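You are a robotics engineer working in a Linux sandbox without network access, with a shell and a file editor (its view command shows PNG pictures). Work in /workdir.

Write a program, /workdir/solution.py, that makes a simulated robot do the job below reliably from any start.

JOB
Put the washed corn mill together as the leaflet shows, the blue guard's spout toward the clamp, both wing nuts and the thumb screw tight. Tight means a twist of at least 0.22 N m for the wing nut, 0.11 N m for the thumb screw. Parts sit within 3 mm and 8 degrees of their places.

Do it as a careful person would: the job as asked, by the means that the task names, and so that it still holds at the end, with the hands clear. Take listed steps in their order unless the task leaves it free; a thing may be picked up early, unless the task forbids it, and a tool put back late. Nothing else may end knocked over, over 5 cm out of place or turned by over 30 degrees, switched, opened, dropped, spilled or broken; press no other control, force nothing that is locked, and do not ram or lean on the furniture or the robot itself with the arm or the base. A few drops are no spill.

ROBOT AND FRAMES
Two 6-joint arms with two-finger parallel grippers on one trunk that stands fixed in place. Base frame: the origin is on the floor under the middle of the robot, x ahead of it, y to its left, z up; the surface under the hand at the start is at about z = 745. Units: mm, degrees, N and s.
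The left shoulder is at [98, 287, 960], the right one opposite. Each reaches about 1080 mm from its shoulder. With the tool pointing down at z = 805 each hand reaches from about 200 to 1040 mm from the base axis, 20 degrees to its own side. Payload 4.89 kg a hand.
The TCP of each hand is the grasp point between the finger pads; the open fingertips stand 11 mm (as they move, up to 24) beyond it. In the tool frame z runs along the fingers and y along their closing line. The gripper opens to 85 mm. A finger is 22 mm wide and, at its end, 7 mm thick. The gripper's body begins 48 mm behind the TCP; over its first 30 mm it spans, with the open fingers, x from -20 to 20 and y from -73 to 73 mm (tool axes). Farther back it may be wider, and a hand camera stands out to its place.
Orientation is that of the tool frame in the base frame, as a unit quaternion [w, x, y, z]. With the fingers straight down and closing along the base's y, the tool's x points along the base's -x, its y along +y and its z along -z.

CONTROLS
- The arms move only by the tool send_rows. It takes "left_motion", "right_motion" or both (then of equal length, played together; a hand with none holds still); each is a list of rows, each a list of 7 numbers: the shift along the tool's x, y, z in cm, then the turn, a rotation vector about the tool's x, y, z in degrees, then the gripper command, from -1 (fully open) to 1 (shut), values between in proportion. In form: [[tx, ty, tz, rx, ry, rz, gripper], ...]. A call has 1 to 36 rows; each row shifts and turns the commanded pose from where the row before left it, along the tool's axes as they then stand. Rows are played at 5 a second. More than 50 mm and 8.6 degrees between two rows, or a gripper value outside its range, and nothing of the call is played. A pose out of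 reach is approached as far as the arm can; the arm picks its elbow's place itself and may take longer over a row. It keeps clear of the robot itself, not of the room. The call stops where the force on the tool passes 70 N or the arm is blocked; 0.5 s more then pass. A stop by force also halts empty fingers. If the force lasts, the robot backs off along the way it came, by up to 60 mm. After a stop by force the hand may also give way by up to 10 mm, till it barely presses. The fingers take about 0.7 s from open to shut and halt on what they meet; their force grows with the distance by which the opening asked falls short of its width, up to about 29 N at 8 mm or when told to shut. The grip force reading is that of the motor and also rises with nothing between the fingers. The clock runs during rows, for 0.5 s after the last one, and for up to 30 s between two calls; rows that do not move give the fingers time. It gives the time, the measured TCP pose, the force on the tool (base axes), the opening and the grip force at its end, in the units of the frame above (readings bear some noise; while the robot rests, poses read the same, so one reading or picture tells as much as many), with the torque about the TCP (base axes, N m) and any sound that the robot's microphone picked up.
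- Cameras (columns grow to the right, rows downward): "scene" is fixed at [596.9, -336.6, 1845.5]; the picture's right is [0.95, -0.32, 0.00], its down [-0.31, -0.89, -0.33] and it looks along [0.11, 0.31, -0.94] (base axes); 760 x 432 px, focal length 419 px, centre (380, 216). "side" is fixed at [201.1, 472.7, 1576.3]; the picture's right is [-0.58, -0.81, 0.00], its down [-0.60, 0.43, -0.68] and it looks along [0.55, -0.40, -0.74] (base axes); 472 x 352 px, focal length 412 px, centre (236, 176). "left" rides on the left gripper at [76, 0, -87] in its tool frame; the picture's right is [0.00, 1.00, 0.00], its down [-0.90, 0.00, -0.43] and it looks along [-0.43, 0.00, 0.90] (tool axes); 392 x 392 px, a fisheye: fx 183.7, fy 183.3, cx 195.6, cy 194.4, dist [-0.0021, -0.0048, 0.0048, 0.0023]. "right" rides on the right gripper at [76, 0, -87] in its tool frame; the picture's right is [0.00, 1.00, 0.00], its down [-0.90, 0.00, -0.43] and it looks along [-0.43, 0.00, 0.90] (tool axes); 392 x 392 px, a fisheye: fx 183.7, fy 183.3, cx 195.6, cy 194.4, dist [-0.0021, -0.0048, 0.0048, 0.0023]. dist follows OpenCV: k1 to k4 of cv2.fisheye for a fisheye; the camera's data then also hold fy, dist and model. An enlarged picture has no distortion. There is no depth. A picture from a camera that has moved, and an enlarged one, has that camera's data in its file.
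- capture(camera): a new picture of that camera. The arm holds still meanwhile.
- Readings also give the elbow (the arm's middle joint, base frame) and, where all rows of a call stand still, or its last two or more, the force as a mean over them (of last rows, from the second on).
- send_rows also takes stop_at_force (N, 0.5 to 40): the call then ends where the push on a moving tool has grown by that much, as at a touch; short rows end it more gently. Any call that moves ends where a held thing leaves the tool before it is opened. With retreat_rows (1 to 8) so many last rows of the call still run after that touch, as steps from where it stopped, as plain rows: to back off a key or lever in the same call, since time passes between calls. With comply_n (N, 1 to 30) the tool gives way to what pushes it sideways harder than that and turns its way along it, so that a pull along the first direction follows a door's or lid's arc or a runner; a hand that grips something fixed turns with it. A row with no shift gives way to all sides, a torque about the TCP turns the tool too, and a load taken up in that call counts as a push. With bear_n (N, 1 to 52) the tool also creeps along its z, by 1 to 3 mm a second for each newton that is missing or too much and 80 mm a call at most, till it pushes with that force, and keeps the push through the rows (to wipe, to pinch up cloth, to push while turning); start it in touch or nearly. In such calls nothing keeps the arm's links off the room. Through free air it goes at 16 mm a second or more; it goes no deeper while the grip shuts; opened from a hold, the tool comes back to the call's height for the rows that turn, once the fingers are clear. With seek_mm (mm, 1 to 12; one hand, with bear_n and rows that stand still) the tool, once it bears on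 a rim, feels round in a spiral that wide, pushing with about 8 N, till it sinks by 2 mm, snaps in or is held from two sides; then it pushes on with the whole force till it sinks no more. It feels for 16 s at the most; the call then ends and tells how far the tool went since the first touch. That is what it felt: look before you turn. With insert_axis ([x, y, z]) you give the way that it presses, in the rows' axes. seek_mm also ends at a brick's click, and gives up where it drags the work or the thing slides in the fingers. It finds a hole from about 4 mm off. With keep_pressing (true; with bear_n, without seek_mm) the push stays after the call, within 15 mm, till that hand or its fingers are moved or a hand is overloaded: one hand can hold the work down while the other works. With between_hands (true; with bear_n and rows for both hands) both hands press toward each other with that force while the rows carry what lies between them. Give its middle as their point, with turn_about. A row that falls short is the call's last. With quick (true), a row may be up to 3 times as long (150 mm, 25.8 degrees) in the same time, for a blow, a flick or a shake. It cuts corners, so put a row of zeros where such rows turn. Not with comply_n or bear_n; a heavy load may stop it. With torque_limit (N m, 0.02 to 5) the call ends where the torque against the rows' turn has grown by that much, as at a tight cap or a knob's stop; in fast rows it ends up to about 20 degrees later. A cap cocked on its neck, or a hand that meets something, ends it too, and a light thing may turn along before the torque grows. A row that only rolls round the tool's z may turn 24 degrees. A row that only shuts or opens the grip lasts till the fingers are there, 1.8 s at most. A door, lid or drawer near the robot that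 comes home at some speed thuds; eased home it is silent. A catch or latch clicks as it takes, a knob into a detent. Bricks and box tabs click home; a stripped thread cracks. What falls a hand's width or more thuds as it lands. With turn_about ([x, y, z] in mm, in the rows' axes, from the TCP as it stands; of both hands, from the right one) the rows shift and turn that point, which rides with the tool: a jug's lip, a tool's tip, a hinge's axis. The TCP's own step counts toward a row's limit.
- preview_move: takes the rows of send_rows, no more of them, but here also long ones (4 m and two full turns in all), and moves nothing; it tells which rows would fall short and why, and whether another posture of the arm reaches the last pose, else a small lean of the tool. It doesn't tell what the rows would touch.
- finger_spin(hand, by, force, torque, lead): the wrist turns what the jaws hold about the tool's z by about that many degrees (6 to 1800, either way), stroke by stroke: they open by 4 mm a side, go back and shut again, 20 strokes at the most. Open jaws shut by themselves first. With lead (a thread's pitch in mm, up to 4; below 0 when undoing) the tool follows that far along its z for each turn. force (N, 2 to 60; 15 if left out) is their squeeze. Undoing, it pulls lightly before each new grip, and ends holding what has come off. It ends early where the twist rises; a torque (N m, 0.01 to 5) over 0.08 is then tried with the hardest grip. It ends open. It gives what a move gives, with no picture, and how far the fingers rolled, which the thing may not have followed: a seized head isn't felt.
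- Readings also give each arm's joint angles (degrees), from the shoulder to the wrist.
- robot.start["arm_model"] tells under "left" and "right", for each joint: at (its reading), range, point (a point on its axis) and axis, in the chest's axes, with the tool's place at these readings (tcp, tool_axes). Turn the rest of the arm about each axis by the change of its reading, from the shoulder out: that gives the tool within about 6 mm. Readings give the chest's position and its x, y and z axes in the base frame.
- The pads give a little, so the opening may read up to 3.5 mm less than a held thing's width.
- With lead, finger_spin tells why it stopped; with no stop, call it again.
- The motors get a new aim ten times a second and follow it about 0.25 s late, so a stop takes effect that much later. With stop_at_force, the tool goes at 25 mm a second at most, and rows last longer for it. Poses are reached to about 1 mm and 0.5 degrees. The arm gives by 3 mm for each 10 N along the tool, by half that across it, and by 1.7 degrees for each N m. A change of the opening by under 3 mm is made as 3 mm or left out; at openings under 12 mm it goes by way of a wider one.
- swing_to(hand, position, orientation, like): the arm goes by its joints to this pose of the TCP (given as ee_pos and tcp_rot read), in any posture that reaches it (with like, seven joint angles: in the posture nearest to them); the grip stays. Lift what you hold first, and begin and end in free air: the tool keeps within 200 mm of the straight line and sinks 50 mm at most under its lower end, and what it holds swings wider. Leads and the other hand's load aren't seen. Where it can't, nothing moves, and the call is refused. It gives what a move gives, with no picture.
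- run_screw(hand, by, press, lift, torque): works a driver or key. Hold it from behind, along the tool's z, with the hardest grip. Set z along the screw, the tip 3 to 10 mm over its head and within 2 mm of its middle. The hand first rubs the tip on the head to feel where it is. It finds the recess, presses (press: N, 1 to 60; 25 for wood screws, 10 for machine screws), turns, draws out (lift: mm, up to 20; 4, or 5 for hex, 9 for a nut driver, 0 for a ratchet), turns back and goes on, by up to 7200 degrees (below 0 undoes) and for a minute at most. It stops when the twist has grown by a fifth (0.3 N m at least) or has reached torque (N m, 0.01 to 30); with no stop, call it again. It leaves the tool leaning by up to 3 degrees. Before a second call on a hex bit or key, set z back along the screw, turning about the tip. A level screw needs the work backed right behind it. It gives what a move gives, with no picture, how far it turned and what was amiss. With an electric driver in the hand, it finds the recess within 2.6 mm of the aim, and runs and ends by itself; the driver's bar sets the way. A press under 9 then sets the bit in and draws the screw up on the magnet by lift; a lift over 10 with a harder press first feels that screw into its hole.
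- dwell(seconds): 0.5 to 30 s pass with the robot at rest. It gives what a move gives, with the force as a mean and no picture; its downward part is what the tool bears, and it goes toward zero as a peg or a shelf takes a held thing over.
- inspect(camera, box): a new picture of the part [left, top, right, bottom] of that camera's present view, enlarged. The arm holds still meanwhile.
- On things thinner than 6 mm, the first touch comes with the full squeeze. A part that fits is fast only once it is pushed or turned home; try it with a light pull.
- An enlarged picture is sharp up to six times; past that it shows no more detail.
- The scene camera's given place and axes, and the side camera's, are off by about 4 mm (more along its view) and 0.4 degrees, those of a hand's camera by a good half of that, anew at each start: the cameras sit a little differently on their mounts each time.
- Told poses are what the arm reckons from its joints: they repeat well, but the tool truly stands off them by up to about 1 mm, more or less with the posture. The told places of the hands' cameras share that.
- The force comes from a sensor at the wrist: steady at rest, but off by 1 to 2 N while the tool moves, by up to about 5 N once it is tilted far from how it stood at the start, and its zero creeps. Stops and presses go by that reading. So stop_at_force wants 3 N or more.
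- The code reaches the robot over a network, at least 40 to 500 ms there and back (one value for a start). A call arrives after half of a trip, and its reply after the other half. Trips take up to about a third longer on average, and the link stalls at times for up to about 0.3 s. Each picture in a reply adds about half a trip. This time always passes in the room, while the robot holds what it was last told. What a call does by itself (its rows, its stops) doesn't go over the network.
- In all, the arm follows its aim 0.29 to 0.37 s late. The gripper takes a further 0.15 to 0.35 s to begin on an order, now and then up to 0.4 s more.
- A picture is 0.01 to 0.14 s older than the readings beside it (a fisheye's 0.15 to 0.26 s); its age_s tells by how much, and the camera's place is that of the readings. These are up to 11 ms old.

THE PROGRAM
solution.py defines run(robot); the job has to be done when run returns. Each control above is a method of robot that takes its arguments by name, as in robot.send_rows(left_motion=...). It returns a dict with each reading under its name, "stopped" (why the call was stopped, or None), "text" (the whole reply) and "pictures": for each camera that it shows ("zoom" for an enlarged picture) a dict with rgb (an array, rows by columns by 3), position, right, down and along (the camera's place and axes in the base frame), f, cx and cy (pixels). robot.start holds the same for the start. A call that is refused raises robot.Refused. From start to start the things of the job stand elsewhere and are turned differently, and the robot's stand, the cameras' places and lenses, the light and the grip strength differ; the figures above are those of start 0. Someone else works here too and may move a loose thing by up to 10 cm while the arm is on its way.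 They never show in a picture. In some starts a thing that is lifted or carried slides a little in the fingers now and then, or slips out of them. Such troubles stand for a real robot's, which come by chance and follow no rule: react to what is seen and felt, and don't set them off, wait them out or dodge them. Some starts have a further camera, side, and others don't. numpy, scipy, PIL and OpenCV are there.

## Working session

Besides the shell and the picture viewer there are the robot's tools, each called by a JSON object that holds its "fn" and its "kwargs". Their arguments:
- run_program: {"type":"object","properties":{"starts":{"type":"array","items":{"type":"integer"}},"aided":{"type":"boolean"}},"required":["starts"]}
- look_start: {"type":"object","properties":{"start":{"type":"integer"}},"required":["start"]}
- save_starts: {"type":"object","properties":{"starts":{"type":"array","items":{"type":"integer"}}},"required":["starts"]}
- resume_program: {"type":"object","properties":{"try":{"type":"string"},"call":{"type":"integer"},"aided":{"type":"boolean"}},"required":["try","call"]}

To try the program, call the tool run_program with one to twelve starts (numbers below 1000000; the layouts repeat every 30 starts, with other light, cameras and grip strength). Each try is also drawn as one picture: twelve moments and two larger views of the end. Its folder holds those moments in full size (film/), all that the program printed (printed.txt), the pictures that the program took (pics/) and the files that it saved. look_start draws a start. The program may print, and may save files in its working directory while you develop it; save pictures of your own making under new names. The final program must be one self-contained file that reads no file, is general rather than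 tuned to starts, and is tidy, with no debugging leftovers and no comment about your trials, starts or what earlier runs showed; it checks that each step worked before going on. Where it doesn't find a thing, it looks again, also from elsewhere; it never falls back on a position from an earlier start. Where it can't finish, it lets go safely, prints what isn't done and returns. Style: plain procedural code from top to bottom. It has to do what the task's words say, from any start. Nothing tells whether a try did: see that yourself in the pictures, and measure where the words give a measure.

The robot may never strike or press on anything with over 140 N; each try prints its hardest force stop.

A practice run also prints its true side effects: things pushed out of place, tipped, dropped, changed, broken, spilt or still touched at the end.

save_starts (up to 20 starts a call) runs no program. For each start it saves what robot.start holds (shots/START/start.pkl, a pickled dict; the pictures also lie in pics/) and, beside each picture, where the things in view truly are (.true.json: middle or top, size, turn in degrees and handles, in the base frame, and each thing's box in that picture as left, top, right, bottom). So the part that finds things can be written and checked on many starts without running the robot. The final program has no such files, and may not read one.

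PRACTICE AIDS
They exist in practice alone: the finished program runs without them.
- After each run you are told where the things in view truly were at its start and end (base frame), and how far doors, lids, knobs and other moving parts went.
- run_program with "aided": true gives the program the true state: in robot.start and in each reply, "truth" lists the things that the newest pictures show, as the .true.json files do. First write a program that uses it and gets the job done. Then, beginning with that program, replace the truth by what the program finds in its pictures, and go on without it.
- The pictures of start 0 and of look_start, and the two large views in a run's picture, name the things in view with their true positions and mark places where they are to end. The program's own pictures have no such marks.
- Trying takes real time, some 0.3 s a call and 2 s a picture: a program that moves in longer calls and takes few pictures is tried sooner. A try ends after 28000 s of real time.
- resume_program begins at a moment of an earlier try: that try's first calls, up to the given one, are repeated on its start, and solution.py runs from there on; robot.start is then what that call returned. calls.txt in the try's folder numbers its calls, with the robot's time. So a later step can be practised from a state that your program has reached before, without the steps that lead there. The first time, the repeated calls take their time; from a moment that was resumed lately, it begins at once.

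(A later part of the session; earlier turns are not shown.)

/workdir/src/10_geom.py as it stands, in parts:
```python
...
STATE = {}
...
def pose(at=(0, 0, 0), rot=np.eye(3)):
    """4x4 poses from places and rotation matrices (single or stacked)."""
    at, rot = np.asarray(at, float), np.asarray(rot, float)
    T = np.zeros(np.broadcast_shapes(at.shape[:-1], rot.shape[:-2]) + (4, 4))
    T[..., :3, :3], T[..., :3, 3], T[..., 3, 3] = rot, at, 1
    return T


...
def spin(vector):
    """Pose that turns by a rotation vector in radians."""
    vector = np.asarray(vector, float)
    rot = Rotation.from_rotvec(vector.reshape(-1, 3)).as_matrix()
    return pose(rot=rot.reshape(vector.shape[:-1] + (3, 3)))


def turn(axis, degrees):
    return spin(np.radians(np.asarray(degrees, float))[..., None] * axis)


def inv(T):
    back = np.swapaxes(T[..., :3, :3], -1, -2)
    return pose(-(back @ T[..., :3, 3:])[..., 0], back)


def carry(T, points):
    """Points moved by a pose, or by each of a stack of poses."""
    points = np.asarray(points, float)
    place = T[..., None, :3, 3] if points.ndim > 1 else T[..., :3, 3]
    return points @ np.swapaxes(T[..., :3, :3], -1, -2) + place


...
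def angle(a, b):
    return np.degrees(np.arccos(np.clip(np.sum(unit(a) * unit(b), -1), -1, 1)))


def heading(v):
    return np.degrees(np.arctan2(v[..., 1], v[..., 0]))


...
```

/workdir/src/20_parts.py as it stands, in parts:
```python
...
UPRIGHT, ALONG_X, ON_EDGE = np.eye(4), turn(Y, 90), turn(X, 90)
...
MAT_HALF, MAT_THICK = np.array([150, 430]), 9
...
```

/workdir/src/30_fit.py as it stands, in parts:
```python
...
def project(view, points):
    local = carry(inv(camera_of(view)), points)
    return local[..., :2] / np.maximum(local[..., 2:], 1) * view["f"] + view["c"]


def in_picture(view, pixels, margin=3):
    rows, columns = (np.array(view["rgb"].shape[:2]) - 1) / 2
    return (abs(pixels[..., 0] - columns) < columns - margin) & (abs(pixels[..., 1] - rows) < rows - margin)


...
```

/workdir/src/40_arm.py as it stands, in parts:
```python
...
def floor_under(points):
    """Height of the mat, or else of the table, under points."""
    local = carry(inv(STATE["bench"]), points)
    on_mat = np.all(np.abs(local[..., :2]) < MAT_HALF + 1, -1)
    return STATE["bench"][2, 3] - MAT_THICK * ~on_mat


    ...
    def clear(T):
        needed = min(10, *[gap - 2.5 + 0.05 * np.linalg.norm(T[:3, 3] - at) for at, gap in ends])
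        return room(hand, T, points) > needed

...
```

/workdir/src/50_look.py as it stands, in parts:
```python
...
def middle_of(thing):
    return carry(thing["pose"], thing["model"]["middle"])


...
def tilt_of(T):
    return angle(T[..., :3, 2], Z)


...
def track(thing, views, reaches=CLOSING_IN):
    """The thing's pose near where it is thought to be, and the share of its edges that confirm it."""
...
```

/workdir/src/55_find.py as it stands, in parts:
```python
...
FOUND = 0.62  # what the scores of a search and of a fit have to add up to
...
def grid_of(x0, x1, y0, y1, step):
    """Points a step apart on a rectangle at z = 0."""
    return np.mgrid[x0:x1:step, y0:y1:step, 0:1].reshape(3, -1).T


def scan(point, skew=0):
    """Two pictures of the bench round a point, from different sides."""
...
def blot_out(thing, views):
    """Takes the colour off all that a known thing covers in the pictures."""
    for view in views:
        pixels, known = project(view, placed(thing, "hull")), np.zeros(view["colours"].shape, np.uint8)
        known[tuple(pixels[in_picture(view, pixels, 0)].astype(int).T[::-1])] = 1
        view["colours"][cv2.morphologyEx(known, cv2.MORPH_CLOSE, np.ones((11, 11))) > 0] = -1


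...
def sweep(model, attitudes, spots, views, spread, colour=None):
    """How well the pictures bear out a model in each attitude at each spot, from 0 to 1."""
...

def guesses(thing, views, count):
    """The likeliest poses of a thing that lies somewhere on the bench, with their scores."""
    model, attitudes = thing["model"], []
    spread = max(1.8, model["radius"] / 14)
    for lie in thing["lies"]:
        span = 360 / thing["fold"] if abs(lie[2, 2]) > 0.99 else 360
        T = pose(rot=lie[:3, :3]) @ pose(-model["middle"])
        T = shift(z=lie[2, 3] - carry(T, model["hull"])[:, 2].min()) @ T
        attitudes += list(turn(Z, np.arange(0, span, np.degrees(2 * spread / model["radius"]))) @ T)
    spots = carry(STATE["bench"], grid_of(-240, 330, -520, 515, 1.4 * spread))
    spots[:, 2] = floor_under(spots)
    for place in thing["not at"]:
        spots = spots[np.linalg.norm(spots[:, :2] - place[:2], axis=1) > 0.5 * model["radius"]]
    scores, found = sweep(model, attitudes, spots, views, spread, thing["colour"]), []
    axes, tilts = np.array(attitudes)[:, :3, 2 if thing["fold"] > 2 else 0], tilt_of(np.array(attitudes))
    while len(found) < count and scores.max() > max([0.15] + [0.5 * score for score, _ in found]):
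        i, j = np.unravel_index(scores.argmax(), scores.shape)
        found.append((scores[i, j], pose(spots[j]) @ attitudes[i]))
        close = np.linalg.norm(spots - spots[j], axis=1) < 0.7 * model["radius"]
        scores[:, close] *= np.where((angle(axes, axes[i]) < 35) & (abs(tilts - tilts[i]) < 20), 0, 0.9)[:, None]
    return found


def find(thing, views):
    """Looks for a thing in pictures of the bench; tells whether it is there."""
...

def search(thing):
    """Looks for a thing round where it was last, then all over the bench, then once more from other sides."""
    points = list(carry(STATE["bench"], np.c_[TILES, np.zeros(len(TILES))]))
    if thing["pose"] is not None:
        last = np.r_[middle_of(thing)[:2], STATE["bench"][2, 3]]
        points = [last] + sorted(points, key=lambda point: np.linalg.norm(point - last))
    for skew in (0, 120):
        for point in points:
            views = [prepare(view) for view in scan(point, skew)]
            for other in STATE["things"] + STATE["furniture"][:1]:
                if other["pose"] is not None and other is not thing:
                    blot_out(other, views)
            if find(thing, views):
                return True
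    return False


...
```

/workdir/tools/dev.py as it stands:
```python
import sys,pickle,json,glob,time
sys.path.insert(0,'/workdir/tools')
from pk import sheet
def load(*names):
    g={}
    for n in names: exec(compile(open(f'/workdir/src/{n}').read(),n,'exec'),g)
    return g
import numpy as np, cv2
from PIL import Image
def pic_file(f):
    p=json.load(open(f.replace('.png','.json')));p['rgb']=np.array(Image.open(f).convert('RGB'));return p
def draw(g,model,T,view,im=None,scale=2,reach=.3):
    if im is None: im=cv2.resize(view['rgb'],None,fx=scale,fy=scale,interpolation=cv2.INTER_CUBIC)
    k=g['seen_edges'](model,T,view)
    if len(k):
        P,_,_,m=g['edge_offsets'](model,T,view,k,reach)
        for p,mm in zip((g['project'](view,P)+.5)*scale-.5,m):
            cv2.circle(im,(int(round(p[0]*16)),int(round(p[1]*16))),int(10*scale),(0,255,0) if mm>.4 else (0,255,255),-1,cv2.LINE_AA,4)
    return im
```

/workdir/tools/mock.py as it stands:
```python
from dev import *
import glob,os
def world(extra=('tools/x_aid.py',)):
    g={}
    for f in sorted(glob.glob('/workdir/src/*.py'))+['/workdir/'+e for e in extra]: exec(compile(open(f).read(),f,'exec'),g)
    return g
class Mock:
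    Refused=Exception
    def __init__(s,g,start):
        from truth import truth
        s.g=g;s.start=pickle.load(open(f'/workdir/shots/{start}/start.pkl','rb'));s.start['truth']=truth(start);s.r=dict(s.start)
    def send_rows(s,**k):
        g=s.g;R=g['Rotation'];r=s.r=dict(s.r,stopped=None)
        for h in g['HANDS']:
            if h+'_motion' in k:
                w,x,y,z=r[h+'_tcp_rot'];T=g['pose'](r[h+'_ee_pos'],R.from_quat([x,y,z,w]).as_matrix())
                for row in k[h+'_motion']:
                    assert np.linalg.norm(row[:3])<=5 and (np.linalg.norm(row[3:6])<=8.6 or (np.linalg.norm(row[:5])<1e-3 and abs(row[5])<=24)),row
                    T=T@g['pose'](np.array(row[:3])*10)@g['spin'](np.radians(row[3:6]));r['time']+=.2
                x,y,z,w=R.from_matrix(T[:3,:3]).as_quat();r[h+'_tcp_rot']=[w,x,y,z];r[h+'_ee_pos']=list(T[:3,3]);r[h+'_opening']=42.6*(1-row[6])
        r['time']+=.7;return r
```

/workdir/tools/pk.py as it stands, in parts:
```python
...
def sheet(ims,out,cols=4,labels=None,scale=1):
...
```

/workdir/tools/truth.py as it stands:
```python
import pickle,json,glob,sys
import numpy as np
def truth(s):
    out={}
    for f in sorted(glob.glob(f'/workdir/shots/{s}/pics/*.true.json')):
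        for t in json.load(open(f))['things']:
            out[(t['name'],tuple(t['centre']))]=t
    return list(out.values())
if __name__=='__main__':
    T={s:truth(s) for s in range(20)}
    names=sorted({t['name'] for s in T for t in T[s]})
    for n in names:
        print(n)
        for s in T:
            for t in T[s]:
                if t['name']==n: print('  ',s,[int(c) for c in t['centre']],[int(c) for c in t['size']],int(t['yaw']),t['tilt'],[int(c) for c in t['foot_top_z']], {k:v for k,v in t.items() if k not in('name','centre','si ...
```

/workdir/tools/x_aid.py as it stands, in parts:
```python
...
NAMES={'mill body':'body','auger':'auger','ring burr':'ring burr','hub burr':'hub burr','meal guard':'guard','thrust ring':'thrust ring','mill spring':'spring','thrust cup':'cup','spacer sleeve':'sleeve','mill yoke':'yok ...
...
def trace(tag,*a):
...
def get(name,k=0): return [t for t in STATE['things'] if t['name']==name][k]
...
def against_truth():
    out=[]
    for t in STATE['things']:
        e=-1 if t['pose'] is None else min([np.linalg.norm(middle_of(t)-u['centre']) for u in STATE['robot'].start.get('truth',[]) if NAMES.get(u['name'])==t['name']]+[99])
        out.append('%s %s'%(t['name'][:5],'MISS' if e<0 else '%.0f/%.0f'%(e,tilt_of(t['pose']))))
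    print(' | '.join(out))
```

{"fn": "run_program", "kwargs": {"starts": [3,11,13,17,19], "aided": true}}

```text
start 3: the program ran to its end; ended at 230 s after 104 calls; force stops 0; side effects: none; picture: runs/017_start3/film.png
truly, at the start (base frame, mm): mill body middle [782.0, -22.0, 826.0], turned 67.0 degrees; auger middle [870.0, -189.0, 769.0], turned -3.0 degrees; ring burr middle [849.0, 361.0, 758.0], turned -169.0 degrees; hub burr middle [835.0, 260.0, 763.0], turned -90.0 degrees; meal guard middle [845.0, 165.0, 765.0], turned -180.0 degrees; thrust ring middle [948.0, -428.0, 757.0], turned -72.0 degrees; mill spring middle [857.0, -417.0, 761.0], turned 58.0 degrees; thrust cup middle [951.0, -213.0, 760.0], turned 140.0 degrees; mill yoke middle [997.0, 286.0, 777.0], turned -82.0 degrees; spacer sleeve middle [742.0, 360.0, 769.0], turned 87.0 degrees; fibre washer middle [755.0, 230.0, 766.0], turned -90.0 degrees; spacer sleeve middle [713.0, 399.0, 760.0], turned -96.0 degrees; fibre washer middle [755.0, 170.0, 766.0], turned -90.0 degrees; mill hopper middle [780.0, -279.0, 796.0], turned 90.0 degrees; wing nut middle [915.0, 367.0, 764.0], turned -55.0 degrees; wing nut middle [922.0, 193.0, 764.0], turned 3.0 degrees
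truly, at the end (base frame, mm): mill body middle [782.0, -22.0, 826.0], turned 67.0 degrees; auger middle [870.0, -189.0, 769.0], turned -3.0 degrees; ring burr middle [849.0, 361.0, 758.0], turned -169.0 degrees; hub burr middle [835.0, 260.0, 763.0], turned -90.0 degrees; meal guard middle [845.0, 165.0, 765.0], turned -180.0 degrees; thrust ring middle [948.0, -428.0, 757.0], turned -72.0 degrees; mill spring middle [857.0, -417.0, 761.0], turned 58.0 degrees; thrust cup middle [951.0, -213.0, 760.0], turned 140.0 degrees; mill yoke middle [997.0, 286.0, 777.0], turned -82.0 degrees; spacer sleeve middle [742.0, 360.0, 769.0], turned 87.0 degrees; fibre washer middle [755.0, 230.0, 766.0], turned -90.0 degrees; spacer sleeve middle [713.0, 399.0, 760.0], turned -96.0 degrees; fibre washer middle [755.0, 170.0, 766.0], turned -90.0 degrees; mill hopper middle [780.0, -279.0, 796.0], turned 90.0 degrees; wing nut middle [915.0, 367.0, 764.0], turned -55.0 degrees; wing nut middle [922.0, 193.0, 764.0], turned 3.0 degrees
  37.8 furniture 0.6767927663280083
  37.8 furniture 0.673626647949702
  37.8 overview bench [864.25 -44.19 754.  ] yaw 0.1 tilt 0.0 leaflet [216.34 -53.63  -9.  ] yaw 10.2 tilt 0.0
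 169.7 mount   left [-2.13  2.48 -5.99] [ 0.17 -0.13 -0.05] [801.11  20.31 753.91] [0.66 0.71 0.69 0.72] 0.611781717243954
 198.4 mount   right [-1.44 -0.23 -2.48] [-0.08 -0.08  0.26] [799.91  21.94 753.3 ] [0.73 0.71 0.74 0.68] 0.5649846650917942
 198.4 scanned bench [864.97 -41.65 753.3 ] yaw -0.1 tilt 0.0 leaflet [212.54 -51.83  -3.16] yaw 10.7 tilt 0.0
body 1/0 | hoppe 1/91 | yoke 1/4 | auger 5/92 | guard 7/0 | hub b 2/0 | ring  2/0 | thumb 99/102 | wing  1/0 | wing  1/0 | cup 1/0 | thrus 1/0 | sleev 2/0 | sleev 2/0 | sprin 5/15 | washe 1/0 | washe 2/7
t 198 cpu 89
CHECKPOINT survey call 104 t 230.2

start 11: the program ran to its end; ended at 217 s after 104 calls; force stops 0; side effects: none; picture: runs/017_start11/film.png
truly, at the start (base frame, mm): mill body middle [862.0, -248.0, 826.0], turned 8.0 degrees; auger middle [980.0, -543.0, 812.0], turned 22.0 degrees; ring burr middle [756.0, 217.0, 758.0], turned 174.0 degrees; hub burr middle [833.0, 135.0, 763.0], turned 101.0 degrees; meal guard middle [806.0, 19.0, 765.0], turned 70.0 degrees; thrust ring middle [783.0, -554.0, 757.0], turned -64.0 degrees; mill spring middle [921.0, -593.0, 761.0], turned -80.0 degrees; thrust cup middle [710.0, -304.0, 760.0], turned 46.0 degrees; mill yoke middle [930.0, 120.0, 779.0], turned 0.0 degrees; spacer sleeve middle [693.0, 197.0, 769.0], turned -177.0 degrees; fibre washer middle [705.0, 80.0, 766.0], turned -90.0 degrees; spacer sleeve middle [641.0, 233.0, 753.0], turned 65.0 degrees; fibre washer middle [705.0, 20.0, 766.0], turned -90.0 degrees; mill hopper middle [730.0, -429.0, 796.0], turned 90.0 degrees; wing nut middle [855.0, 250.0, 759.0], turned -72.0 degrees; wing nut middle [883.0, 31.0, 764.0], turned 121.0 degrees
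truly, at the end (base frame, mm): mill body middle [862.0, -248.0, 826.0], turned 8.0 degrees; auger middle [980.0, -543.0, 812.0], turned 22.0 degrees; ring burr middle [756.0, 217.0, 758.0], turned 174.0 degrees; hub burr middle [833.0, 135.0, 763.0], turned 101.0 degrees; meal guard middle [806.0, 19.0, 765.0], turned 70.0 degrees; thrust ring middle [783.0, -554.0, 757.0], turned -64.0 degrees; mill spring middle [921.0, -593.0, 761.0], turned -80.0 degrees; thrust cup middle [710.0, -304.0, 760.0], turned 46.0 degrees; mill yoke middle [930.0, 120.0, 779.0], turned 0.0 degrees; spacer sleeve middle [693.0, 197.0, 769.0], turned -177.0 degrees; fibre washer middle [705.0, 80.0, 766.0], turned -90.0 degrees; spacer sleeve middle [641.0, 233.0, 753.0], turned 65.0 degrees; fibre washer middle [705.0, 20.0, 766.0], turned -90.0 degrees; mill hopper middle [730.0, -429.0, 796.0], turned 90.0 degrees; wing nut middle [855.0, 250.0, 759.0], turned -72.0 degrees; wing nut middle [883.0, 31.0, 764.0], turned 121.0 degrees
  35.5 furniture 0.630750031734149
  35.5 furniture 0.5653285328682058
  35.5 overview bench [ 816.28 -190.3   754.  ] yaw -0.1 tilt 0.0 leaflet [187.5   20.02  -9.  ] yaw -2.0 tilt 0.0
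 160.8 mount   left [-1.78  2.06  4.04] [-0.01  0.09 -0.14] [ 910.77 -240.76  754.51] [0.75 0.74 0.79 0.67] 0.6273312984360504
 185.2 mount   right [ 1.49 -1.73 -2.68] [-0.02 -0.05 -0.24] [ 909.9  -240.32  753.28] [0.73 0.71 0.75 0.62] 0.618126410668524
 185.2 scanned bench [ 815.43 -188.92  753.28] yaw -0.1 tilt 0.0 leaflet [190.21  15.41 -15.67] yaw -1.8 tilt 0.0
body 1/0 | hoppe 0/91 | yoke 1/0 | auger 1/0 | guard 19/0 | hub b 1/0 | ring  1/0 | thumb 99/104 | wing  1/0 | wing  MISS | cup 1/3 | thrus 1/0 | sleev 1/0 | sleev 1/90 | sprin 4/11 | washe 1/0 | washe 1/0
t 185 cpu 79
CHECKPOINT survey call 104 t 216.8

start 13: the program ran to its end; ended at 209 s after 104 calls; force stops 0; side effects: none; picture: runs/017_start13/film.png
truly, at the start (base frame, mm): mill body middle [738.0, -195.0, 826.0], turned -163.0 degrees; auger middle [980.0, -494.0, 812.0], turned 3.0 degrees; ring burr middle [660.0, 188.0, 757.0], turned 51.0 degrees; hub burr middle [763.0, 179.0, 763.0], turned -12.0 degrees; meal guard middle [818.0, 19.0, 765.0], turned 179.0 degrees; thrust ring middle [748.0, -536.0, 757.0], turned -49.0 degrees; mill spring middle [897.0, -514.0, 761.0], turned -42.0 degrees; thrust cup middle [1023.0, -449.0, 751.0], turned 92.0 degrees; mill yoke middle [930.0, 120.0, 779.0], turned 0.0 degrees; spacer sleeve middle [808.0, 270.0, 753.0], turned 9.0 degrees; fibre washer middle [705.0, 80.0, 766.0], turned -90.0 degrees; spacer sleeve middle [839.0, 210.0, 769.0], turned -84.0 degrees; fibre washer middle [705.0, 20.0, 766.0], turned -90.0 degrees; mill hopper middle [730.0, -429.0, 796.0], turned 90.0 degrees; wing nut middle [870.0, 154.0, 764.0], turned 109.0 degrees; wing nut middle [1043.0, 80.0, 755.0], turned 27.0 degrees
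truly, at the end (base frame, mm): mill body middle [738.0, -195.0, 826.0], turned -163.0 degrees; auger middle [980.0, -494.0, 812.0], turned 3.0 degrees; ring burr middle [660.0, 188.0, 757.0], turned 51.0 degrees; hub burr middle [763.0, 179.0, 763.0], turned -12.0 degrees; meal guard middle [818.0, 19.0, 765.0], turned 179.0 degrees; thrust ring middle [748.0, -536.0, 757.0], turned -49.0 degrees; mill spring middle [897.0, -514.0, 761.0], turned -42.0 degrees; thrust cup middle [1023.0, -449.0, 751.0], turned 92.0 degrees; mill yoke middle [930.0, 120.0, 779.0], turned 0.0 degrees; spacer sleeve middle [808.0, 270.0, 753.0], turned 9.0 degrees; fibre washer middle [705.0, 80.0, 766.0], turned -90.0 degrees; spacer sleeve middle [839.0, 210.0, 769.0], turned -84.0 degrees; fibre washer middle [705.0, 20.0, 766.0], turned -90.0 degrees; mill hopper middle [730.0, -429.0, 796.0], turned 90.0 degrees; wing nut middle [870.0, 154.0, 764.0], turned 109.0 degrees; wing nut middle [1043.0, 80.0, 755.0], turned 27.0 degrees
  31.1 furniture 0.6572514888567087
  31.1 furniture 0.5445835431565866
  31.1 overview bench [ 815.03 -191.36  754.  ] yaw 0.0 tilt 0.0 leaflet [185.5   0.   -9. ] yaw -0.1 tilt 0.0
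 148.9 mount   left [-1.72  1.05 -3.51] [ 0.06  0.08 -0.11] [ 692.06 -209.35  753.95] [0.71 0.68 0.71 0.68] 0.6502690636925406
 177.9 mount   right [-1.69  0.77  2.39] [ 0.26 -0.05 -0.01] [ 692.11 -209.17  753.71] [0.77 0.73 0.75 0.67] 0.6630262966317326
 177.9 scanned bench [ 815.13 -190.06  753.71] yaw -0.1 tilt 0.0 leaflet [179.25   0.1   -2.96] yaw -0.1 tilt 0.0
body 0/0 | hoppe 1/91 | yoke 1/0 | auger 1/0 | guard 1/0 | hub b 1/0 | ring  MISS | thumb 99/104 | wing  0/0 | wing  1/0 | cup 1/0 | thrus 0/0 | sleev 1/89 | sleev 1/0 | sprin 1/7 | washe 1/0 | washe 0/0
t 178 cpu 94
CHECKPOINT survey call 104 t 209.3

start 17: the program ran to its end; ended at 192 s after 104 calls; force stops 0; side effects: none; picture: runs/017_start17/film.png
truly, at the start (base frame, mm): mill body middle [855.0, -204.0, 826.0], turned 110.0 degrees; auger middle [998.0, -458.0, 812.0], turned -60.0 degrees; ring burr middle [762.0, 184.0, 758.0], turned -124.0 degrees; hub burr middle [785.0, 110.0, 763.0], turned -90.0 degrees; meal guard middle [795.0, 15.0, 765.0], turned -180.0 degrees; thrust ring middle [784.0, -555.0, 757.0], turned -105.0 degrees; mill spring middle [871.0, -561.0, 761.0], turned -107.0 degrees; thrust cup middle [672.0, -249.0, 760.0], turned 138.0 degrees; mill yoke middle [999.0, 181.0, 760.0], turned -180.0 degrees; spacer sleeve middle [701.0, 222.0, 769.0], turned 169.0 degrees; fibre washer middle [705.0, 80.0, 766.0], turned -90.0 degrees; spacer sleeve middle [823.0, 227.0, 769.0], turned 115.0 degrees; fibre washer middle [705.0, 20.0, 766.0], turned -90.0 degrees; mill hopper middle [730.0, -429.0, 796.0], turned 90.0 degrees; wing nut middle [869.0, 235.0, 764.0], turned 127.0 degrees; wing nut middle [882.0, 32.0, 764.0], turned 150.0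 degrees
truly, at the end (base frame, mm): mill body middle [855.0, -204.0, 826.0], turned 110.0 degrees; auger middle [998.0, -458.0, 812.0], turned -60.0 degrees; ring burr middle [762.0, 184.0, 758.0], turned -124.0 degrees; hub burr middle [785.0, 110.0, 763.0], turned -90.0 degrees; meal guard middle [795.0, 15.0, 765.0], turned -180.0 degrees; thrust ring middle [784.0, -555.0, 757.0], turned -105.0 degrees; mill spring middle [871.0, -561.0, 761.0], turned -107.0 degrees; thrust cup middle [672.0, -249.0, 760.0], turned 138.0 degrees; mill yoke middle [999.0, 181.0, 760.0], turned -180.0 degrees; spacer sleeve middle [701.0, 222.0, 769.0], turned 169.0 degrees; fibre washer middle [705.0, 80.0, 766.0], turned -90.0 degrees; spacer sleeve middle [823.0, 227.0, 769.0], turned 115.0 degrees; fibre washer middle [705.0, 20.0, 766.0], turned -90.0 degrees; mill hopper middle [730.0, -429.0, 796.0], turned 90.0 degrees; wing nut middle [869.0, 235.0, 764.0], turned 127.0 degrees; wing nut middle [882.0, 32.0, 764.0], turned 150.0 degrees
  29.1 furniture 0.6988591003147648
  29.1 furniture 0.5919690663684115
  29.1 overview bench [ 816.09 -193.57  754.  ] yaw -0.2 tilt 0.0 leaflet [214.39  -8.26  -9.  ] yaw 0.8 tilt 0.0
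 134.9 mount   left [-0.37 -2.36 -1.86] [ 0.07  0.5  -0.23] [ 837.56 -159.49  753.95] [0.75 0.71 0.69 0.65] 0.6531319762522226
 160.8 mount   right [-4.   -1.17 -6.59] [-0.01 -0.17  0.08] [ 838.37 -158.93  753.29] [0.67 0.67 0.75 0.69] 0.6234842327607254
 160.8 scanned bench [ 815.38 -190.25  753.29] yaw 0.1 tilt 0.0 leaflet [212.66 -15.6   -2.64] yaw 0.3 tilt 0.0
body 1/0 | hoppe 1/90 | yoke MISS | auger 2/0 | guard 0/0 | hub b 1/0 | ring  1/0 | thumb 99/103 | wing  0/0 | wing  1/0 | cup 0/0 | thrus 1/0 | sleev 1/0 | sleev 0/0 | sprin 1/6 | washe 1/0 | washe 1/0
t 161 cpu 101
CHECKPOINT survey call 104 t 191.9

start 19: the program ran to its end; ended at 217 s after 104 calls; force stops 0; side effects: none; picture: runs/017_start19/film.png
truly, at the start (base frame, mm): mill body middle [843.0, -16.0, 826.0], turned 24.0 degrees; auger middle [803.0, -281.0, 768.0], turned 93.0 degrees; ring burr middle [785.0, 350.0, 758.0], turned -90.0 degrees; hub burr middle [788.0, 275.0, 763.0], turned -79.0 degrees; meal guard middle [795.0, 165.0, 765.0], turned 180.0 degrees; thrust ring middle [849.0, -453.0, 757.0], turned -177.0 degrees; mill spring middle [944.0, -413.0, 761.0], turned 23.0 degrees; thrust cup middle [971.0, -194.0, 758.0], turned -5.0 degrees; mill yoke middle [930.0, 270.0, 779.0], turned 0.0 degrees; spacer sleeve middle [643.0, 342.0, 753.0], turned 90.0 degrees; fibre washer middle [705.0, 230.0, 766.0], turned -90.0 degrees; spacer sleeve middle [716.0, 366.0, 769.0], turned 156.0 degrees; fibre washer middle [705.0, 170.0, 766.0], turned -90.0 degrees; mill hopper middle [730.0, -279.0, 796.0], turned 90.0 degrees; wing nut middle [866.0, 400.0, 759.0], turned 82.0 degrees; wing nut middle [1056.0, 216.0, 755.0], turned -97.0 degrees
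truly, at the end (base frame, mm): mill body middle [843.0, -16.0, 826.0], turned 24.0 degrees; auger middle [803.0, -281.0, 768.0], turned 93.0 degrees; ring burr middle [785.0, 350.0, 758.0], turned -90.0 degrees; hub burr middle [788.0, 275.0, 763.0], turned -79.0 degrees; meal guard middle [795.0, 165.0, 765.0], turned 180.0 degrees; thrust ring middle [849.0, -453.0, 757.0], turned -177.0 degrees; mill spring middle [944.0, -413.0, 761.0], turned 23.0 degrees; thrust cup middle [971.0, -194.0, 758.0], turned -5.0 degrees; mill yoke middle [930.0, 270.0, 779.0], turned 0.0 degrees; spacer sleeve middle [643.0, 342.0, 753.0], turned 90.0 degrees; fibre washer middle [705.0, 230.0, 766.0], turned -90.0 degrees; spacer sleeve middle [716.0, 366.0, 769.0], turned 156.0 degrees; fibre washer middle [705.0, 170.0, 766.0], turned -90.0 degrees; mill hopper middle [730.0, -279.0, 796.0], turned 90.0 degrees; wing nut middle [866.0, 400.0, 759.0], turned 82.0 degrees; wing nut middle [1056.0, 216.0, 755.0], turned -97.0 degrees
  35.7 furniture 0.6768835273607272
  35.7 furniture 0.6552974882060537
  35.7 overview bench [817.45 -39.32 754.  ] yaw -0.1 tilt 0.0 leaflet [184.97 -77.37  -9.  ] yaw -0.4 tilt 0.0
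 159.8 mount   left [ 3.56 -0.67 -1.84] [-0.34 -0.06 -0.03] [887.6    3.65 754.04] [0.67 0.62 0.73 0.65] 0.5453301783391926
 185.5 mount   right [-2.13  2.1  -1.61] [ 0.26 -0.11  0.2 ] [886.37   4.34 752.68] [0.75 0.71 0.68 0.64] 0.5753931469572211
 185.5 scanned bench [815.14 -39.73 752.68] yaw -0.1 tilt 0.0 leaflet [182.31 -78.1   -3.31] yaw -0.1 tilt 0.0
body 1/0 | hoppe 1/91 | yoke 1/0 | auger 0/91 | guard 1/0 | hub b 1/0 | ring  2/0 | thumb 99/103 | wing  1/0 | wing  MISS | cup 99/81 | thrus 1/0 | sleev 1/91 | sleev 1/0 | sprin 3/0 | washe 1/8 | washe 1/0
t 186 cpu 90
CHECKPOINT survey call 104 t 217.2
```

```bash
cd /workdir && cat > tools/scans.py <<'EOF'
from mock import *
def scan_of(g,s):
    S=g['STATE'];f=sorted(glob.glob(f'/workdir/runs/*_start{s}/scanned.pkl'))
    if f: d=pickle.load(open(f[-1],'rb'))
    else:
        d=pickle.load(open(sorted(glob.glob(f'/workdir/runs/*_start{s}/scan.pkl'))[-1],'rb'));B,L=pickle.load(open('/workdir/tmp/furn.pkl','rb'))[s];d.update(bench=B,leaflet=L)
    r=Mock(g,s);d['truth']=d['truth'] or r.start['truth'];r.start['truth']=d['truth'];g['begin'](g['Counted'](r));S['mount'].update(d['mount']);g['furnish'](d['bench'],d['leaflet'],0)
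    for v in d['views']: v['tone']=cv2.GaussianBlur(np.log(v['rgb'].astype(np.float32)+25),(0,0),0.8)
    S['mat colour']={h:g['mat_colour']([v for v in d['views'] if v['camera']==h]) for h in g['HANDS']}
    d['views']=[g['prepare'](v) for v in d['views']];g['blot_out'](S['furniture'][0],d['views'])
    return d
HAVE=sorted({int(f.split('start')[1].split('/')[0]) for f in glob.glob('/workdir/runs/*/scan*.pkl')})
def crop(g,t,T,v,half=100,scale=2,reach=.6):
    im=draw(g,t['model'],T,v,scale=scale,reach=reach);c=(g['project'](v,g['carry'](T,t['model']['middle']))*scale).astype(int);c=np.clip(c,half,392*scale-half);return im[c[1]-half:c[1]+half,c[0]-half:c[0]+half]
EOF
cat > tmp/f2.py <<'EOF'
from scans import *
g=world(); globals().update(g)
verbose=[a for a in sys.argv[1:] if not a.isdigit()]
for s in [int(a) for a in sys.argv[1:] if a.isdigit()] or HAVE:
    d=scan_of(g,s);V=d['views'];t0=time.time()
    for t in STATE['things']:
        STATE['loud']=t['name'] in verbose;find(t,V)
    print(s,'%.0fs'%(time.time()-t0),end=' ');against_truth();sys.stdout.flush()
    pickle.dump([(t['name'],t['pose']) for t in STATE['things']],open(f'tmp/found{s}.pkl','wb'))
EOF
(./py tmp/f2.py 11 19 guard "wing nut" cup > tmp/o1.txt 2>&1 &) ; ./py tmp/f2.py 13 17 "ring burr" yoke > tmp/o2.txt 2>&1; sleep 10; cat tmp/o1.txt tmp/o2.txt | cut -c8-200; ./py - <<'EOF'
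from truth import truth
for s,n in ((11,'wing nut'),(19,'wing nut'),(19,'thrust cup'),(13,'ring burr'),(17,'mill yoke'),(7,'wing nut'),(15,'wing nut'),(8,'thrust cup'),(6,'hub burr')):
    print(s,[(t['centre'],t['yaw'],t['tilt']) for t in truth(s) if t['name']==n])
EOF
```

```text
merit   guard [821.28  29.6  764.96] yaw -177.8 tilt 0.0 score 0.64 share 0.63 aloft 0.9
merit   guard [815.5   19.63 764.95] yaw 117.3 tilt 0.0 score 0.57 share 0.63 aloft 0.9
merit   guard [806.87  19.03 765.1 ] yaw 70.3 tilt 0.0 score 0.48 share 0.74 aloft 1.0
merit   guard [819.8   34.63 765.01] yaw -149.6 tilt 0.0 score 0.41 share 0.61 aloft 0.9
merit   guard [801.09  23.98 764.99] yaw 28.8 tilt 0.0 score 0.34 share 0.59 aloft 0.9
merit   wing nut [883.62  31.29 764.16] yaw 121.4 tilt 0.0 score 0.39 share 0.56 aloft 0.5
merit   wing nut [883.41  31.5  763.9 ] yaw 135.7 tilt 6.2 score 0.24 share 0.39 aloft -0.6
merit   wing nut [856.62 250.48 757.18] yaw 120.3 tilt 11.0 score 0.23 share 0.28 aloft -5.1
merit   wing nut [ 705.61 -302.56  762.32] yaw 140.7 tilt 113.2 score 0.21 share 0.17 aloft 1.3
merit   wing nut [1017.7  -375.42  750.48] yaw 160.3 tilt 96.9 score 0.21 share 0.27 aloft -3.3
merit   wing nut [886.16  32.72 761.49] yaw 118.9 tilt 128.5 score 0.21 share 0.25 aloft 0.1
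merit   wing nut [856.62 250.48 757.18] yaw 120.3 tilt 11.0 score 0.24 share 0.28 aloft -5.1
merit   wing nut [ 705.61 -302.56  762.32] yaw 140.7 tilt 113.2 score 0.21 share 0.17 aloft 1.3
merit   wing nut [1017.7  -375.42  750.48] yaw 160.3 tilt 96.9 score 0.21 share 0.27 aloft -3.3
merit   wing nut [858.98 250.91 756.94] yaw 132.2 tilt 96.5 score 0.20 share 0.26 aloft -3.3
merit   wing nut [1139.68 -393.13  754.08] yaw -21.6 tilt 135.1 score 0.19 share 0.15 aloft -1.5
merit   wing nut [ 713.16 -303.26  759.35] yaw 173.5 tilt 7.4 score 0.18 share 0.17 aloft -5.3
merit   cup [ 710.12 -303.83  759.53] yaw -39.1 tilt 3.4 score 0.52 share 0.62 aloft -1.0
merit   cup [ 710.3  -303.8   757.82] yaw 35.2 tilt 176.2 score 0.33 share 0.43 aloft -1.9
body 1/0 | hoppe 0/91 | yoke 1/0 | auger 1/0 | guard 19/0 | hub b 1/0 | ring  1/0 | thumb 99/104 | wing  1/0 | wing  MISS | cup 1/3 | thrus 1/0 | sleev 1/0 | sleev 1/90 | sprin 4/11 | washe 1/0
merit   guard [796.1  164.48 764.93] yaw -179.9 tilt 0.0 score 0.75 share 0.64 aloft 1.4
merit   guard [789.3  174.46 764.95] yaw -111.4 tilt 0.0 score 0.58 share 0.55 aloft 1.5
merit   guard [792.81 156.66 764.97] yaw 133.6 tilt 0.0 score 0.52 share 0.57 aloft 1.5
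merit   guard [785.25 153.68 764.92] yaw 89.3 tilt 0.0 score 0.45 share 0.55 aloft 1.4
merit   guard [776.48 158.45 764.94] yaw 34.0 tilt 0.0 score 0.41 share 0.54 aloft 1.5
merit   wing nut [1056.66  215.7   754.56] yaw 82.6 tilt 0.0 score 0.46 share 0.40 aloft 0.5
merit   wing nut [867.76 397.28 751.58] yaw 86.6 tilt 8.6 score 0.30 share 0.37 aloft -12.4
merit   wing nut [1063.1   216.73  751.65] yaw 103.9 tilt 121.4 score 0.28 share 0.26 aloft -4.1
merit   wing nut [ 962.95 -191.65  764.69] yaw 97.0 tilt 22.0 score 0.27 share 0.25 aloft -0.8
merit   wing nut [ 977.51 -193.87  754.13] yaw -0.1 tilt 0.0 score 0.25 share 0.17 aloft -5.3
merit   wing nut [1056.66  215.69  754.56] yaw 82.6 tilt 0.0 score 0.25 share 0.40 aloft 0.5
merit   wing nut [867.76 397.28 751.58] yaw 86.6 tilt 8.6 score 0.33 share 0.37 aloft -12.4
merit   wing nut [ 962.95 -191.65  764.69] yaw 97.0 tilt 22.0 score 0.27 share 0.25 aloft -0.8
merit   wing nut [ 977.51 -193.87  754.13] yaw -0.1 tilt 0.0 score 0.25 share 0.17 aloft -5.3
merit   wing nut [ 969.78 -195.03  756.38] yaw 121.6 tilt 108.8 score 0.23 share 0.20 aloft -3.7
merit   wing nut [864.6  399.1  747.17] yaw -142.3 tilt 128.1 score 0.22 share 0.21 aloft -9.0
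merit   wing nut [ 976.33 -197.25  752.09] yaw 112.4 tilt 97.9 score 0.21 share 0.17 aloft -7.6
merit   cup [ 966.49 -193.9   757.86] yaw -95.9 tilt 86.5 score 0.34 share 0.30 aloft -7.2
merit   cup [ 966.34 -193.68  758.29] yaw -96.8 tilt 86.3 score 0.33 share 0.29 aloft -6.8
merit   cup [868.28 403.62 747.99] yaw 75.8 tilt 81.4 score 0.33 share 0.31 aloft -8.9
merit   cup [ 968.37 -194.72  757.25] yaw 97.8 tilt 94.0 score 0.30 share 0.26 aloft -7.7
merit   cup [ 966.39 -190.87  763.21] yaw 56.9 tilt 101.3 score 0.27 share 0.26 aloft -2.1
merit   cup [ 970.4  -195.24  750.24] yaw -28.8 tilt 16.3 score 0.27 share 0.36 aloft -12.2
body 1/0 | hoppe 1/91 | yoke 1/0 | auger 0/91 | guard 1/0 | hub b 1/0 | ring  2/0 | thumb 99/103 | wing  1/0 | wing  MISS | cup 99/81 | thrus 1/0 | sleev 1/91 | sleev 1/0 | sprin 3/0 | washe 1/
merit   yoke [930.13 119.96 779.72] yaw 0.0 tilt 0.0 score 0.46 share 0.67 aloft 0.8
merit   yoke [930.12 119.96 779.73] yaw -180.0 tilt 0.0 score 0.38 share 0.67 aloft 0.8
merit   yoke [1002.91 -493.18  760.55] yaw -53.9 tilt 92.9 score 0.33 share 0.10 aloft -3.4
merit   yoke [1080.93 -398.42  775.2 ] yaw 89.9 tilt 11.8 score 0.32 share 0.22 aloft 1.5
merit   yoke [1008.92 -428.08  773.9 ] yaw 2.9 tilt 11.5 score 0.32 share 0.14 aloft 1.5
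merit   yoke [943.15 185.11 764.57] yaw -176.4 tilt 85.0 score 0.31 share 0.11 aloft -1.3
merit   ring burr [660.6  189.29 751.59] yaw 6.2 tilt 7.6 score 0.46 share 0.44 aloft -9.2
body 0/0 | hoppe 1/91 | yoke 1/0 | auger 1/0 | guard 1/0 | hub b 1/0 | ring  MISS | thumb 99/104 | wing  0/0 | wing  0/12 | cup 1/0 | thrus 0/0 | sleev 1/89 | sleev 1/0 | sprin 1/7 | washe 1/0 
merit   yoke [1006.99  185.09  746.07] yaw -3.8 tilt 88.6 score 0.34 share 0.29 aloft -17.4
merit   yoke [762.81 184.16 755.69] yaw 14.3 tilt 82.4 score 0.33 share 0.14 aloft -15.7
merit   yoke [1083.85 -443.59  747.47] yaw -105.6 tilt 85.9 score 0.31 share 0.09 aloft -14.1
merit   yoke [1014.31 -448.29  771.14] yaw 123.8 tilt 7.7 score 0.29 share 0.07 aloft -10.9
merit   yoke [751.16 163.73 774.82] yaw 35.6 tilt 6.3 score 0.27 share 0.12 aloft -6.9
merit   yoke [1083.82 -417.16  774.27] yaw 111.5 tilt 13.7 score 0.26 share 0.09 aloft 1.1
merit   ring burr [761.85 183.62 758.61] yaw 56.2 tilt 0.0 score 0.49 share 0.68 aloft 0.9
body 1/0 | hoppe 1/90 | yoke MISS | auger 4/0 | guard 0/0 | hub b 1/0 | ring  1/0 | thumb 99/103 | wing  0/0 | wing  1/0 | cup 0/0 | thrus 1/0 | sleev 1/0 | sleev 0/0 | sprin 1/6 | washe 1/0 | 
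11 [([855.0, 250.0, 759.0], -72.0, 41), ([883.0, 31.0, 764.0], 121.0, 0)]
19 [([866.0, 400.0, 759.0], 82.0, 41), ([1056.0, 216.0, 755.0], -97.0, 0)]
19 [([971.0, -194.0, 758.0], -5.0, 38)]
13 [([660.0, 188.0, 757.0], 51.0, 18)]
17 [([999.0, 181.0, 760.0], -180.0, 96)]
7 [([895.0, 450.0, 759.0], -88.0, 44), ([867.0, 265.0, 764.0], 28.0, 0)]
15 [([840.0, 415.0, 752.0], 1.0, 122), ([955.0, 123.0, 764.0], 127.0, 0)]
8 [([658.0, -126.0, 758.0], -98.0, 44)]
6 [([746.0, 344.0, 763.0], -175.0, 19)]
```

```bash
cd /workdir && python3 - <<'EOF'
p='src/55_find.py';s=open(p).read()
a=s.index('def guesses(');b=s.index('def search(')
s=s[:a]+'''def grounds(radius, step):
    """Spots where a thing may lie, and its slope there: level, or leaning on an edge of the mat."""
    bench, local = STATE["bench"], grid_of(-240, 330, -520, 515, step)
    spots = carry(bench, local)
    yield np.c_[spots[:, :2], floor_under(spots)], UPRIGHT
    for out in (X, Y, -X, -Y):
        strip = abs(local @ out - MAT_HALF @ abs(out[:2])) < 0.7 * radius
        for span in (0.5, 0.8, 1.5):
            yield spots[strip] - MAT_THICK * Z, spin(np.cross(Z, bench[:3, :3] @ out) * np.arctan(MAT_THICK / span / radius))


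def guesses(thing, views, spread, count):
    """The likeliest poses of a thing that lies somewhere on the bench."""
    model, lies = thing["model"], []
    for lie in thing["lies"]:
        span = 360 / thing["fold"] if abs(lie[2, 2]) > 0.99 else 360
        lies += list(turn(Z, np.arange(0, span, np.degrees(2 * spread / model["radius"]))) @ lie)
    lies, scores, poses = np.array(lies), [], []
    for spots, slope in grounds(model["radius"], 1.4 * spread):
        attitudes = pose(rot=(slope @ lies)[:, :3, :3]) @ pose(-model["middle"])
        attitudes[:, 2, 3] += lies[:, 2, 3] - carry(attitudes, model["rough"])[..., 2].min(1) + 1
        score = sweep(model, attitudes, spots, views, spread, thing["colour"])
        i, j = np.nonzero(score > max(0.15, 0.6 * score.max()))
        scores.append(score[i, j])
        poses.append(pose(spots[j]) @ attitudes[i])
    scores, poses, found = np.concatenate(scores), np.concatenate(poses), []
    middles, axes = carry(poses, model["middle"]), poses[:, :3, 2 if thing["fold"] > 2 else 0]
    for place in thing["not at"]:
        scores[np.linalg.norm(middles - place, axis=1) < 0.5 * model["radius"]] = 0
    least = max(0.15, 0.55 * scores.max(initial=0))
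    while len(found) < count and scores.max(initial=0) > least:
        k = scores.argmax()
        found.append(poses[k])
        same = (angle(axes, axes[k]) < 25) & (angle(poses[:, :3, 2], poses[k, :3, 2]) < 15)
        scores *= np.where(np.linalg.norm(middles - middles[k], axis=1) < 0.7 * model["radius"], 0.94 * ~same, 1)
    return found


def find(thing, views):
    """Looks for a thing in pictures of the bench; tells whether it is there."""
    model, best = thing["model"], (FOUND, None)
    spread = max(1.8, model["radius"] / 14)
    for T in guesses(thing, views, spread, 8):
        some = [v for v in views if in_picture(v, project(v, carry(T, model["middle"])), 10)]
        if len(some) > 1:
            T, share = track(dict(thing, pose=T, pieces=[thing]), some, np.geomspace(1.4 * spread, 0.7, 9))
            score = sweep(model, [T], np.zeros((1, 3)), some, 1.8, thing["colour"])[0, 0]
            aloft = carry(inv(STATE["bench"]) @ T, model["hull"])[:, 2].min()
            trace("merit", thing, T, score, share, aloft)
            if -MAT_THICK - 5 < aloft < 16:
                best = max(best, (score + share, T), key=lambda option: option[0])
    if best[1] is not None:
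        thing["pose"] = best[1]
        blot_out(thing, views)
    return best[1] is not None


'''+s[b:]
open(p,'w').write(s)
EOF
cat > tmp/f2.py <<'EOF'
from scans import *
g=world(); globals().update(g)
verbose=[a for a in sys.argv[1:] if not a.isdigit()];log=[];tr=g['trace']
def trace2(tag,*a):
    if tag=='merit': log.append((a[2]+a[3],carry(a[1],a[0]['model']['middle'])))
    tr(tag,*a)
g['trace']=trace2
for s in [int(a) for a in sys.argv[1:] if a.isdigit()] or HAVE:
    d=scan_of(g,s);V=d['views'];t0=time.time();m=[]
    for t in STATE['things']:
        STATE['loud']=t['name'] in verbose;log.clear();find(t,V)
        tru=[u['centre'] for u in d['truth'] if NAMES.get(u['name'])==t['name']] or [middle_of(t)]
        ok=[min(np.linalg.norm(p-c) for c in tru)<t['model']['radius'] for _,p in log]
        m.append('%s %.0f:%.0f'%(t['name'][:3],*[100*max([v for (v,_),o in zip(log,ok) if o==w]+[0]) for w in (True,False)]))
    print(s,'%.0fs'%(time.time()-t0),end=' ');against_truth();print('     ',' '.join(m),flush=True)
    pickle.dump([(t['name'],t['pose']) for t in STATE['things']],open(f'tmp/found{s}.pkl','wb'))
EOF
(./py tmp/f2.py 11 19 3 > tmp/o1.txt 2>&1 &) ; ./py tmp/f2.py 13 17 8 > tmp/o2.txt 2>&1; sleep 20; cat tmp/o1.txt tmp/o2.txt
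```

```text
11 119s body 1/0 | hoppe 0/91 | yoke 1/0 | auger MISS | guard 1/0 | hub b 1/0 | ring  1/0 | thumb 99/103 | wing  1/0 | wing  1/41 | cup 1/0 | thrus 1/0 | sleev 1/0 | sleev 1/90 | sprin 3/8 | washe 1/0 | washe 1/0
      bod 116:21 hop 135:0 yok 121:0 aug 62:0 gua 155:0 hub 160:0 rin 134:0 thu 113:66 win 113:45 win 75:46 cup 121:0 thr 151:112 sle 162:0 sle 151:0 spr 131:0 was 150:59 was 150:59
19 130s body 1/0 | hoppe 1/91 | yoke 1/0 | auger 1/90 | guard 1/0 | hub b 1/0 | ring  2/0 | thumb 99/103 | wing  1/0 | wing  3/17 | cup 1/38 | thrus 1/0 | sleev 1/90 | sleev 1/0 | sprin 3/0 | washe 1/8 | washe 1/0
      bod 117:21 hop 129:0 yok 113:27 aug 83:29 gua 137:0 hub 154:0 rin 124:0 thu 119:72 win 85:56 win 82:59 cup 122:0 thr 171:93 sle 150:0 sle 145:0 spr 132:0 was 131:0 was 127:0
3 99s body 1/0 | hoppe 1/90 | yoke 1/4 | auger 4/95 | guard 2/0 | hub b 2/0 | ring  2/0 | thumb 99/102 | wing  1/0 | wing  1/0 | cup 1/0 | thrus 1/0 | sleev 2/0 | sleev 3/7 | sprin 5/16 | washe 2/0 | washe 2/0
      bod 107:0 hop 131:0 yok 122:37 aug 69:0 gua 143:0 hub 153:0 rin 125:0 thu 91:61 win 107:0 win 107:0 cup 127:0 thr 158:59 sle 154:0 sle 146:0 spr 116:0 was 129:0 was 125:0
13 109s body 0/0 | hoppe 1/91 | yoke 1/0 | auger 1/0 | guard 1/0 | hub b 1/0 | ring  0/18 | thumb 99/104 | wing  0/0 | wing  1/0 | cup 1/0 | thrus 0/0 | sleev 1/0 | sleev 1/91 | sprin 1/7 | washe 1/0 | washe 0/0
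      bod 115:0 hop 139:0 yok 126:37 aug 130:0 gua 161:0 hub 161:0 rin 129:0 thu 118:0 win 113:0 win 105:0 cup 134:0 thr 149:108 sle 156:0 sle 147:0 spr 137:55 was 157:0 was 155:0
17 172s body 1/0 | hoppe 1/90 | yoke MISS | auger 2/0 | guard 0/0 | hub b 1/0 | ring  1/0 | thumb 99/103 | wing  0/0 | wing  1/0 | cup 0/0 | thrus 1/0 | sleev 1/0 | sleev 0/0 | sprin 2/0 | washe 1/0 | washe 1/0
      bod 126:23 hop 146:0 yok 42:30 aug 115:27 gua 157:0 hub 154:0 rin 146:0 thu 110:60 win 118:76 win 108:76 cup 141:98 thr 164:84 sle 161:0 sle 157:0 spr 137:77 was 149:0 was 140:0
8 132s body 2/0 | hoppe 1/91 | yoke 2/4 | auger 28/97 | guard 2/0 | hub b 2/0 | ring  2/0 | thumb 99/104 | wing  2/0 | wing  2/0 | cup 2/42 | thrus 2/0 | sleev 1/90 | sleev 2/0 | sprin 6/11 | washe 2/10 | washe 2/0
      bod 129:0 hop 120:0 yok 108:30 aug 72:0 gua 132:0 hub 148:0 rin 126:0 thu 116:0 win 97:46 win 86:48 cup 91:49 thr 151:115 sle 147:0 sle 146:0 spr 117:56 was 156:0 was 142:0
```

```bash
cd /workdir && cat > tmp/f5.py <<'EOF'
from scans import *
g=world(); globals().update(g);ims=[];labels=[]
for s,n in ((11,'auger'),(8,'auger'),(3,'auger'),(17,'yoke')):
    d=scan_of(g,s);t=get(n);M=t['model'];m=np.array([u['centre'] for u in d['truth'] if NAMES.get(u['name'])==n][0]);V=[v for v in d['views'] if in_picture(v,project(v,m),10)]
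    spread=M['radius']/14;G=guesses(t,V,spread,8);R=[]
    for T0 in G:
        T,sh=track(dict(t,pose=T0,pieces=[t]),V,np.geomspace(1.4*spread,.7,9));R.append((sh,T))
        print(s,n,len(V),'guess',carry(T0,M['middle'])-m,'%.0f %.0f'%(heading(T0[:3,2]),tilt_of(T0)),'%.2f'%sweep(M,[T0],np.zeros((1,3)),V,spread,'steel')[0,0],'->',carry(T,M['middle'])-m,'%.0f %.0f'%(heading(T[:3,2]),tilt_of(T)),'%.2f'%sh)
    for P in (G[0],max(R,key=lambda r:r[0])[1]):
        for v in V[:2]: ims.append(crop(g,t,P,v,190,1.5 if n=='yoke' else 2).copy())
sheet(ims,'tmp/a.png',4)
EOF
sed -i 's/c=np.clip(c,half,392\*scale-half)/c=np.clip(c,half,int(392*scale)-half)/' tools/scans.py; ./py tmp/f5.py
```

```text
11 auger 2 guess [-1.9   1.84  0.28] 0 0 0.00 -> [-0.12  1.12 -0.08] 131 0 0.62
8 auger 4 guess [-0.71  1.14 -4.53] 138 79 0.65 -> [ 0.71 -0.76 -6.88] 139 83 0.29
8 auger 4 guess [ 19.48 -18.98  -9.66] -42 101 0.59 -> [ 18.91 -20.16  -4.65] -44 97 0.30
8 auger 4 guess [-0.71  1.14 -6.77] 122 82 0.50 -> [-2.03  2.36 -9.48] 132 80 0.24
8 auger 4 guess [ 12.76 -18.99 -10.8 ] -57 98 0.48 -> [ 10.14 -16.74 -11.6 ] -48 105 0.22
8 auger 4 guess [ 19.47 -12.26  -5.81] -25 104 0.47 -> [ 20.58 -13.56 -11.96] -24 108 0.20
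8 auger 4 guess [ -7.41 -12.31  39.79] -90 15 0.42 -> [ -3.92 -13.94  35.26] -99 11 0.15
3 auger 3 guess [-3.5  -3.16 -0.1 ] -90 90 0.61 -> [-2.86 -2.37 -2.29] -93 95 0.28
3 auger 3 guess [-3.48  3.55 -0.1 ] 82 90 0.51 -> [-3.32  3.28 -1.59] 83 85 0.19
3 auger 3 guess [-3.5  -3.16 -0.1 ] -106 90 0.49 -> [ -1.9   -1.07 -10.21] -94 98 0.24
3 auger 3 guess [-3.48  3.55 52.3 ] 0 0 0.42 -> [-7.09  4.51 49.03] -177 2 0.17
3 auger 3 guess [-3.43 30.43 -0.1 ] 98 90 0.50 -> [-1.69 30.15  1.46] 91 86 0.21
17 yoke 2 guess [ 5.16 -4.33  1.18] 25 92 0.64 -> [ 0.11 -0.   -0.06] 28 95 0.62
17 yoke 2 guess [-13.51  -4.36  19.82] 90 7 0.00 -> [-7.49 -4.08 11.66] 34 15 0.23
17 yoke 2 guess [-13.51  -4.36  11.05] 8 92 0.00 -> [-5.5  -0.27  3.82] 12 76 0.17
17 yoke 2 guess [ 5.16 -4.33 -2.86] 41 90 0.40 -> [-1.23 -0.22  0.23] 31 87 0.42
```

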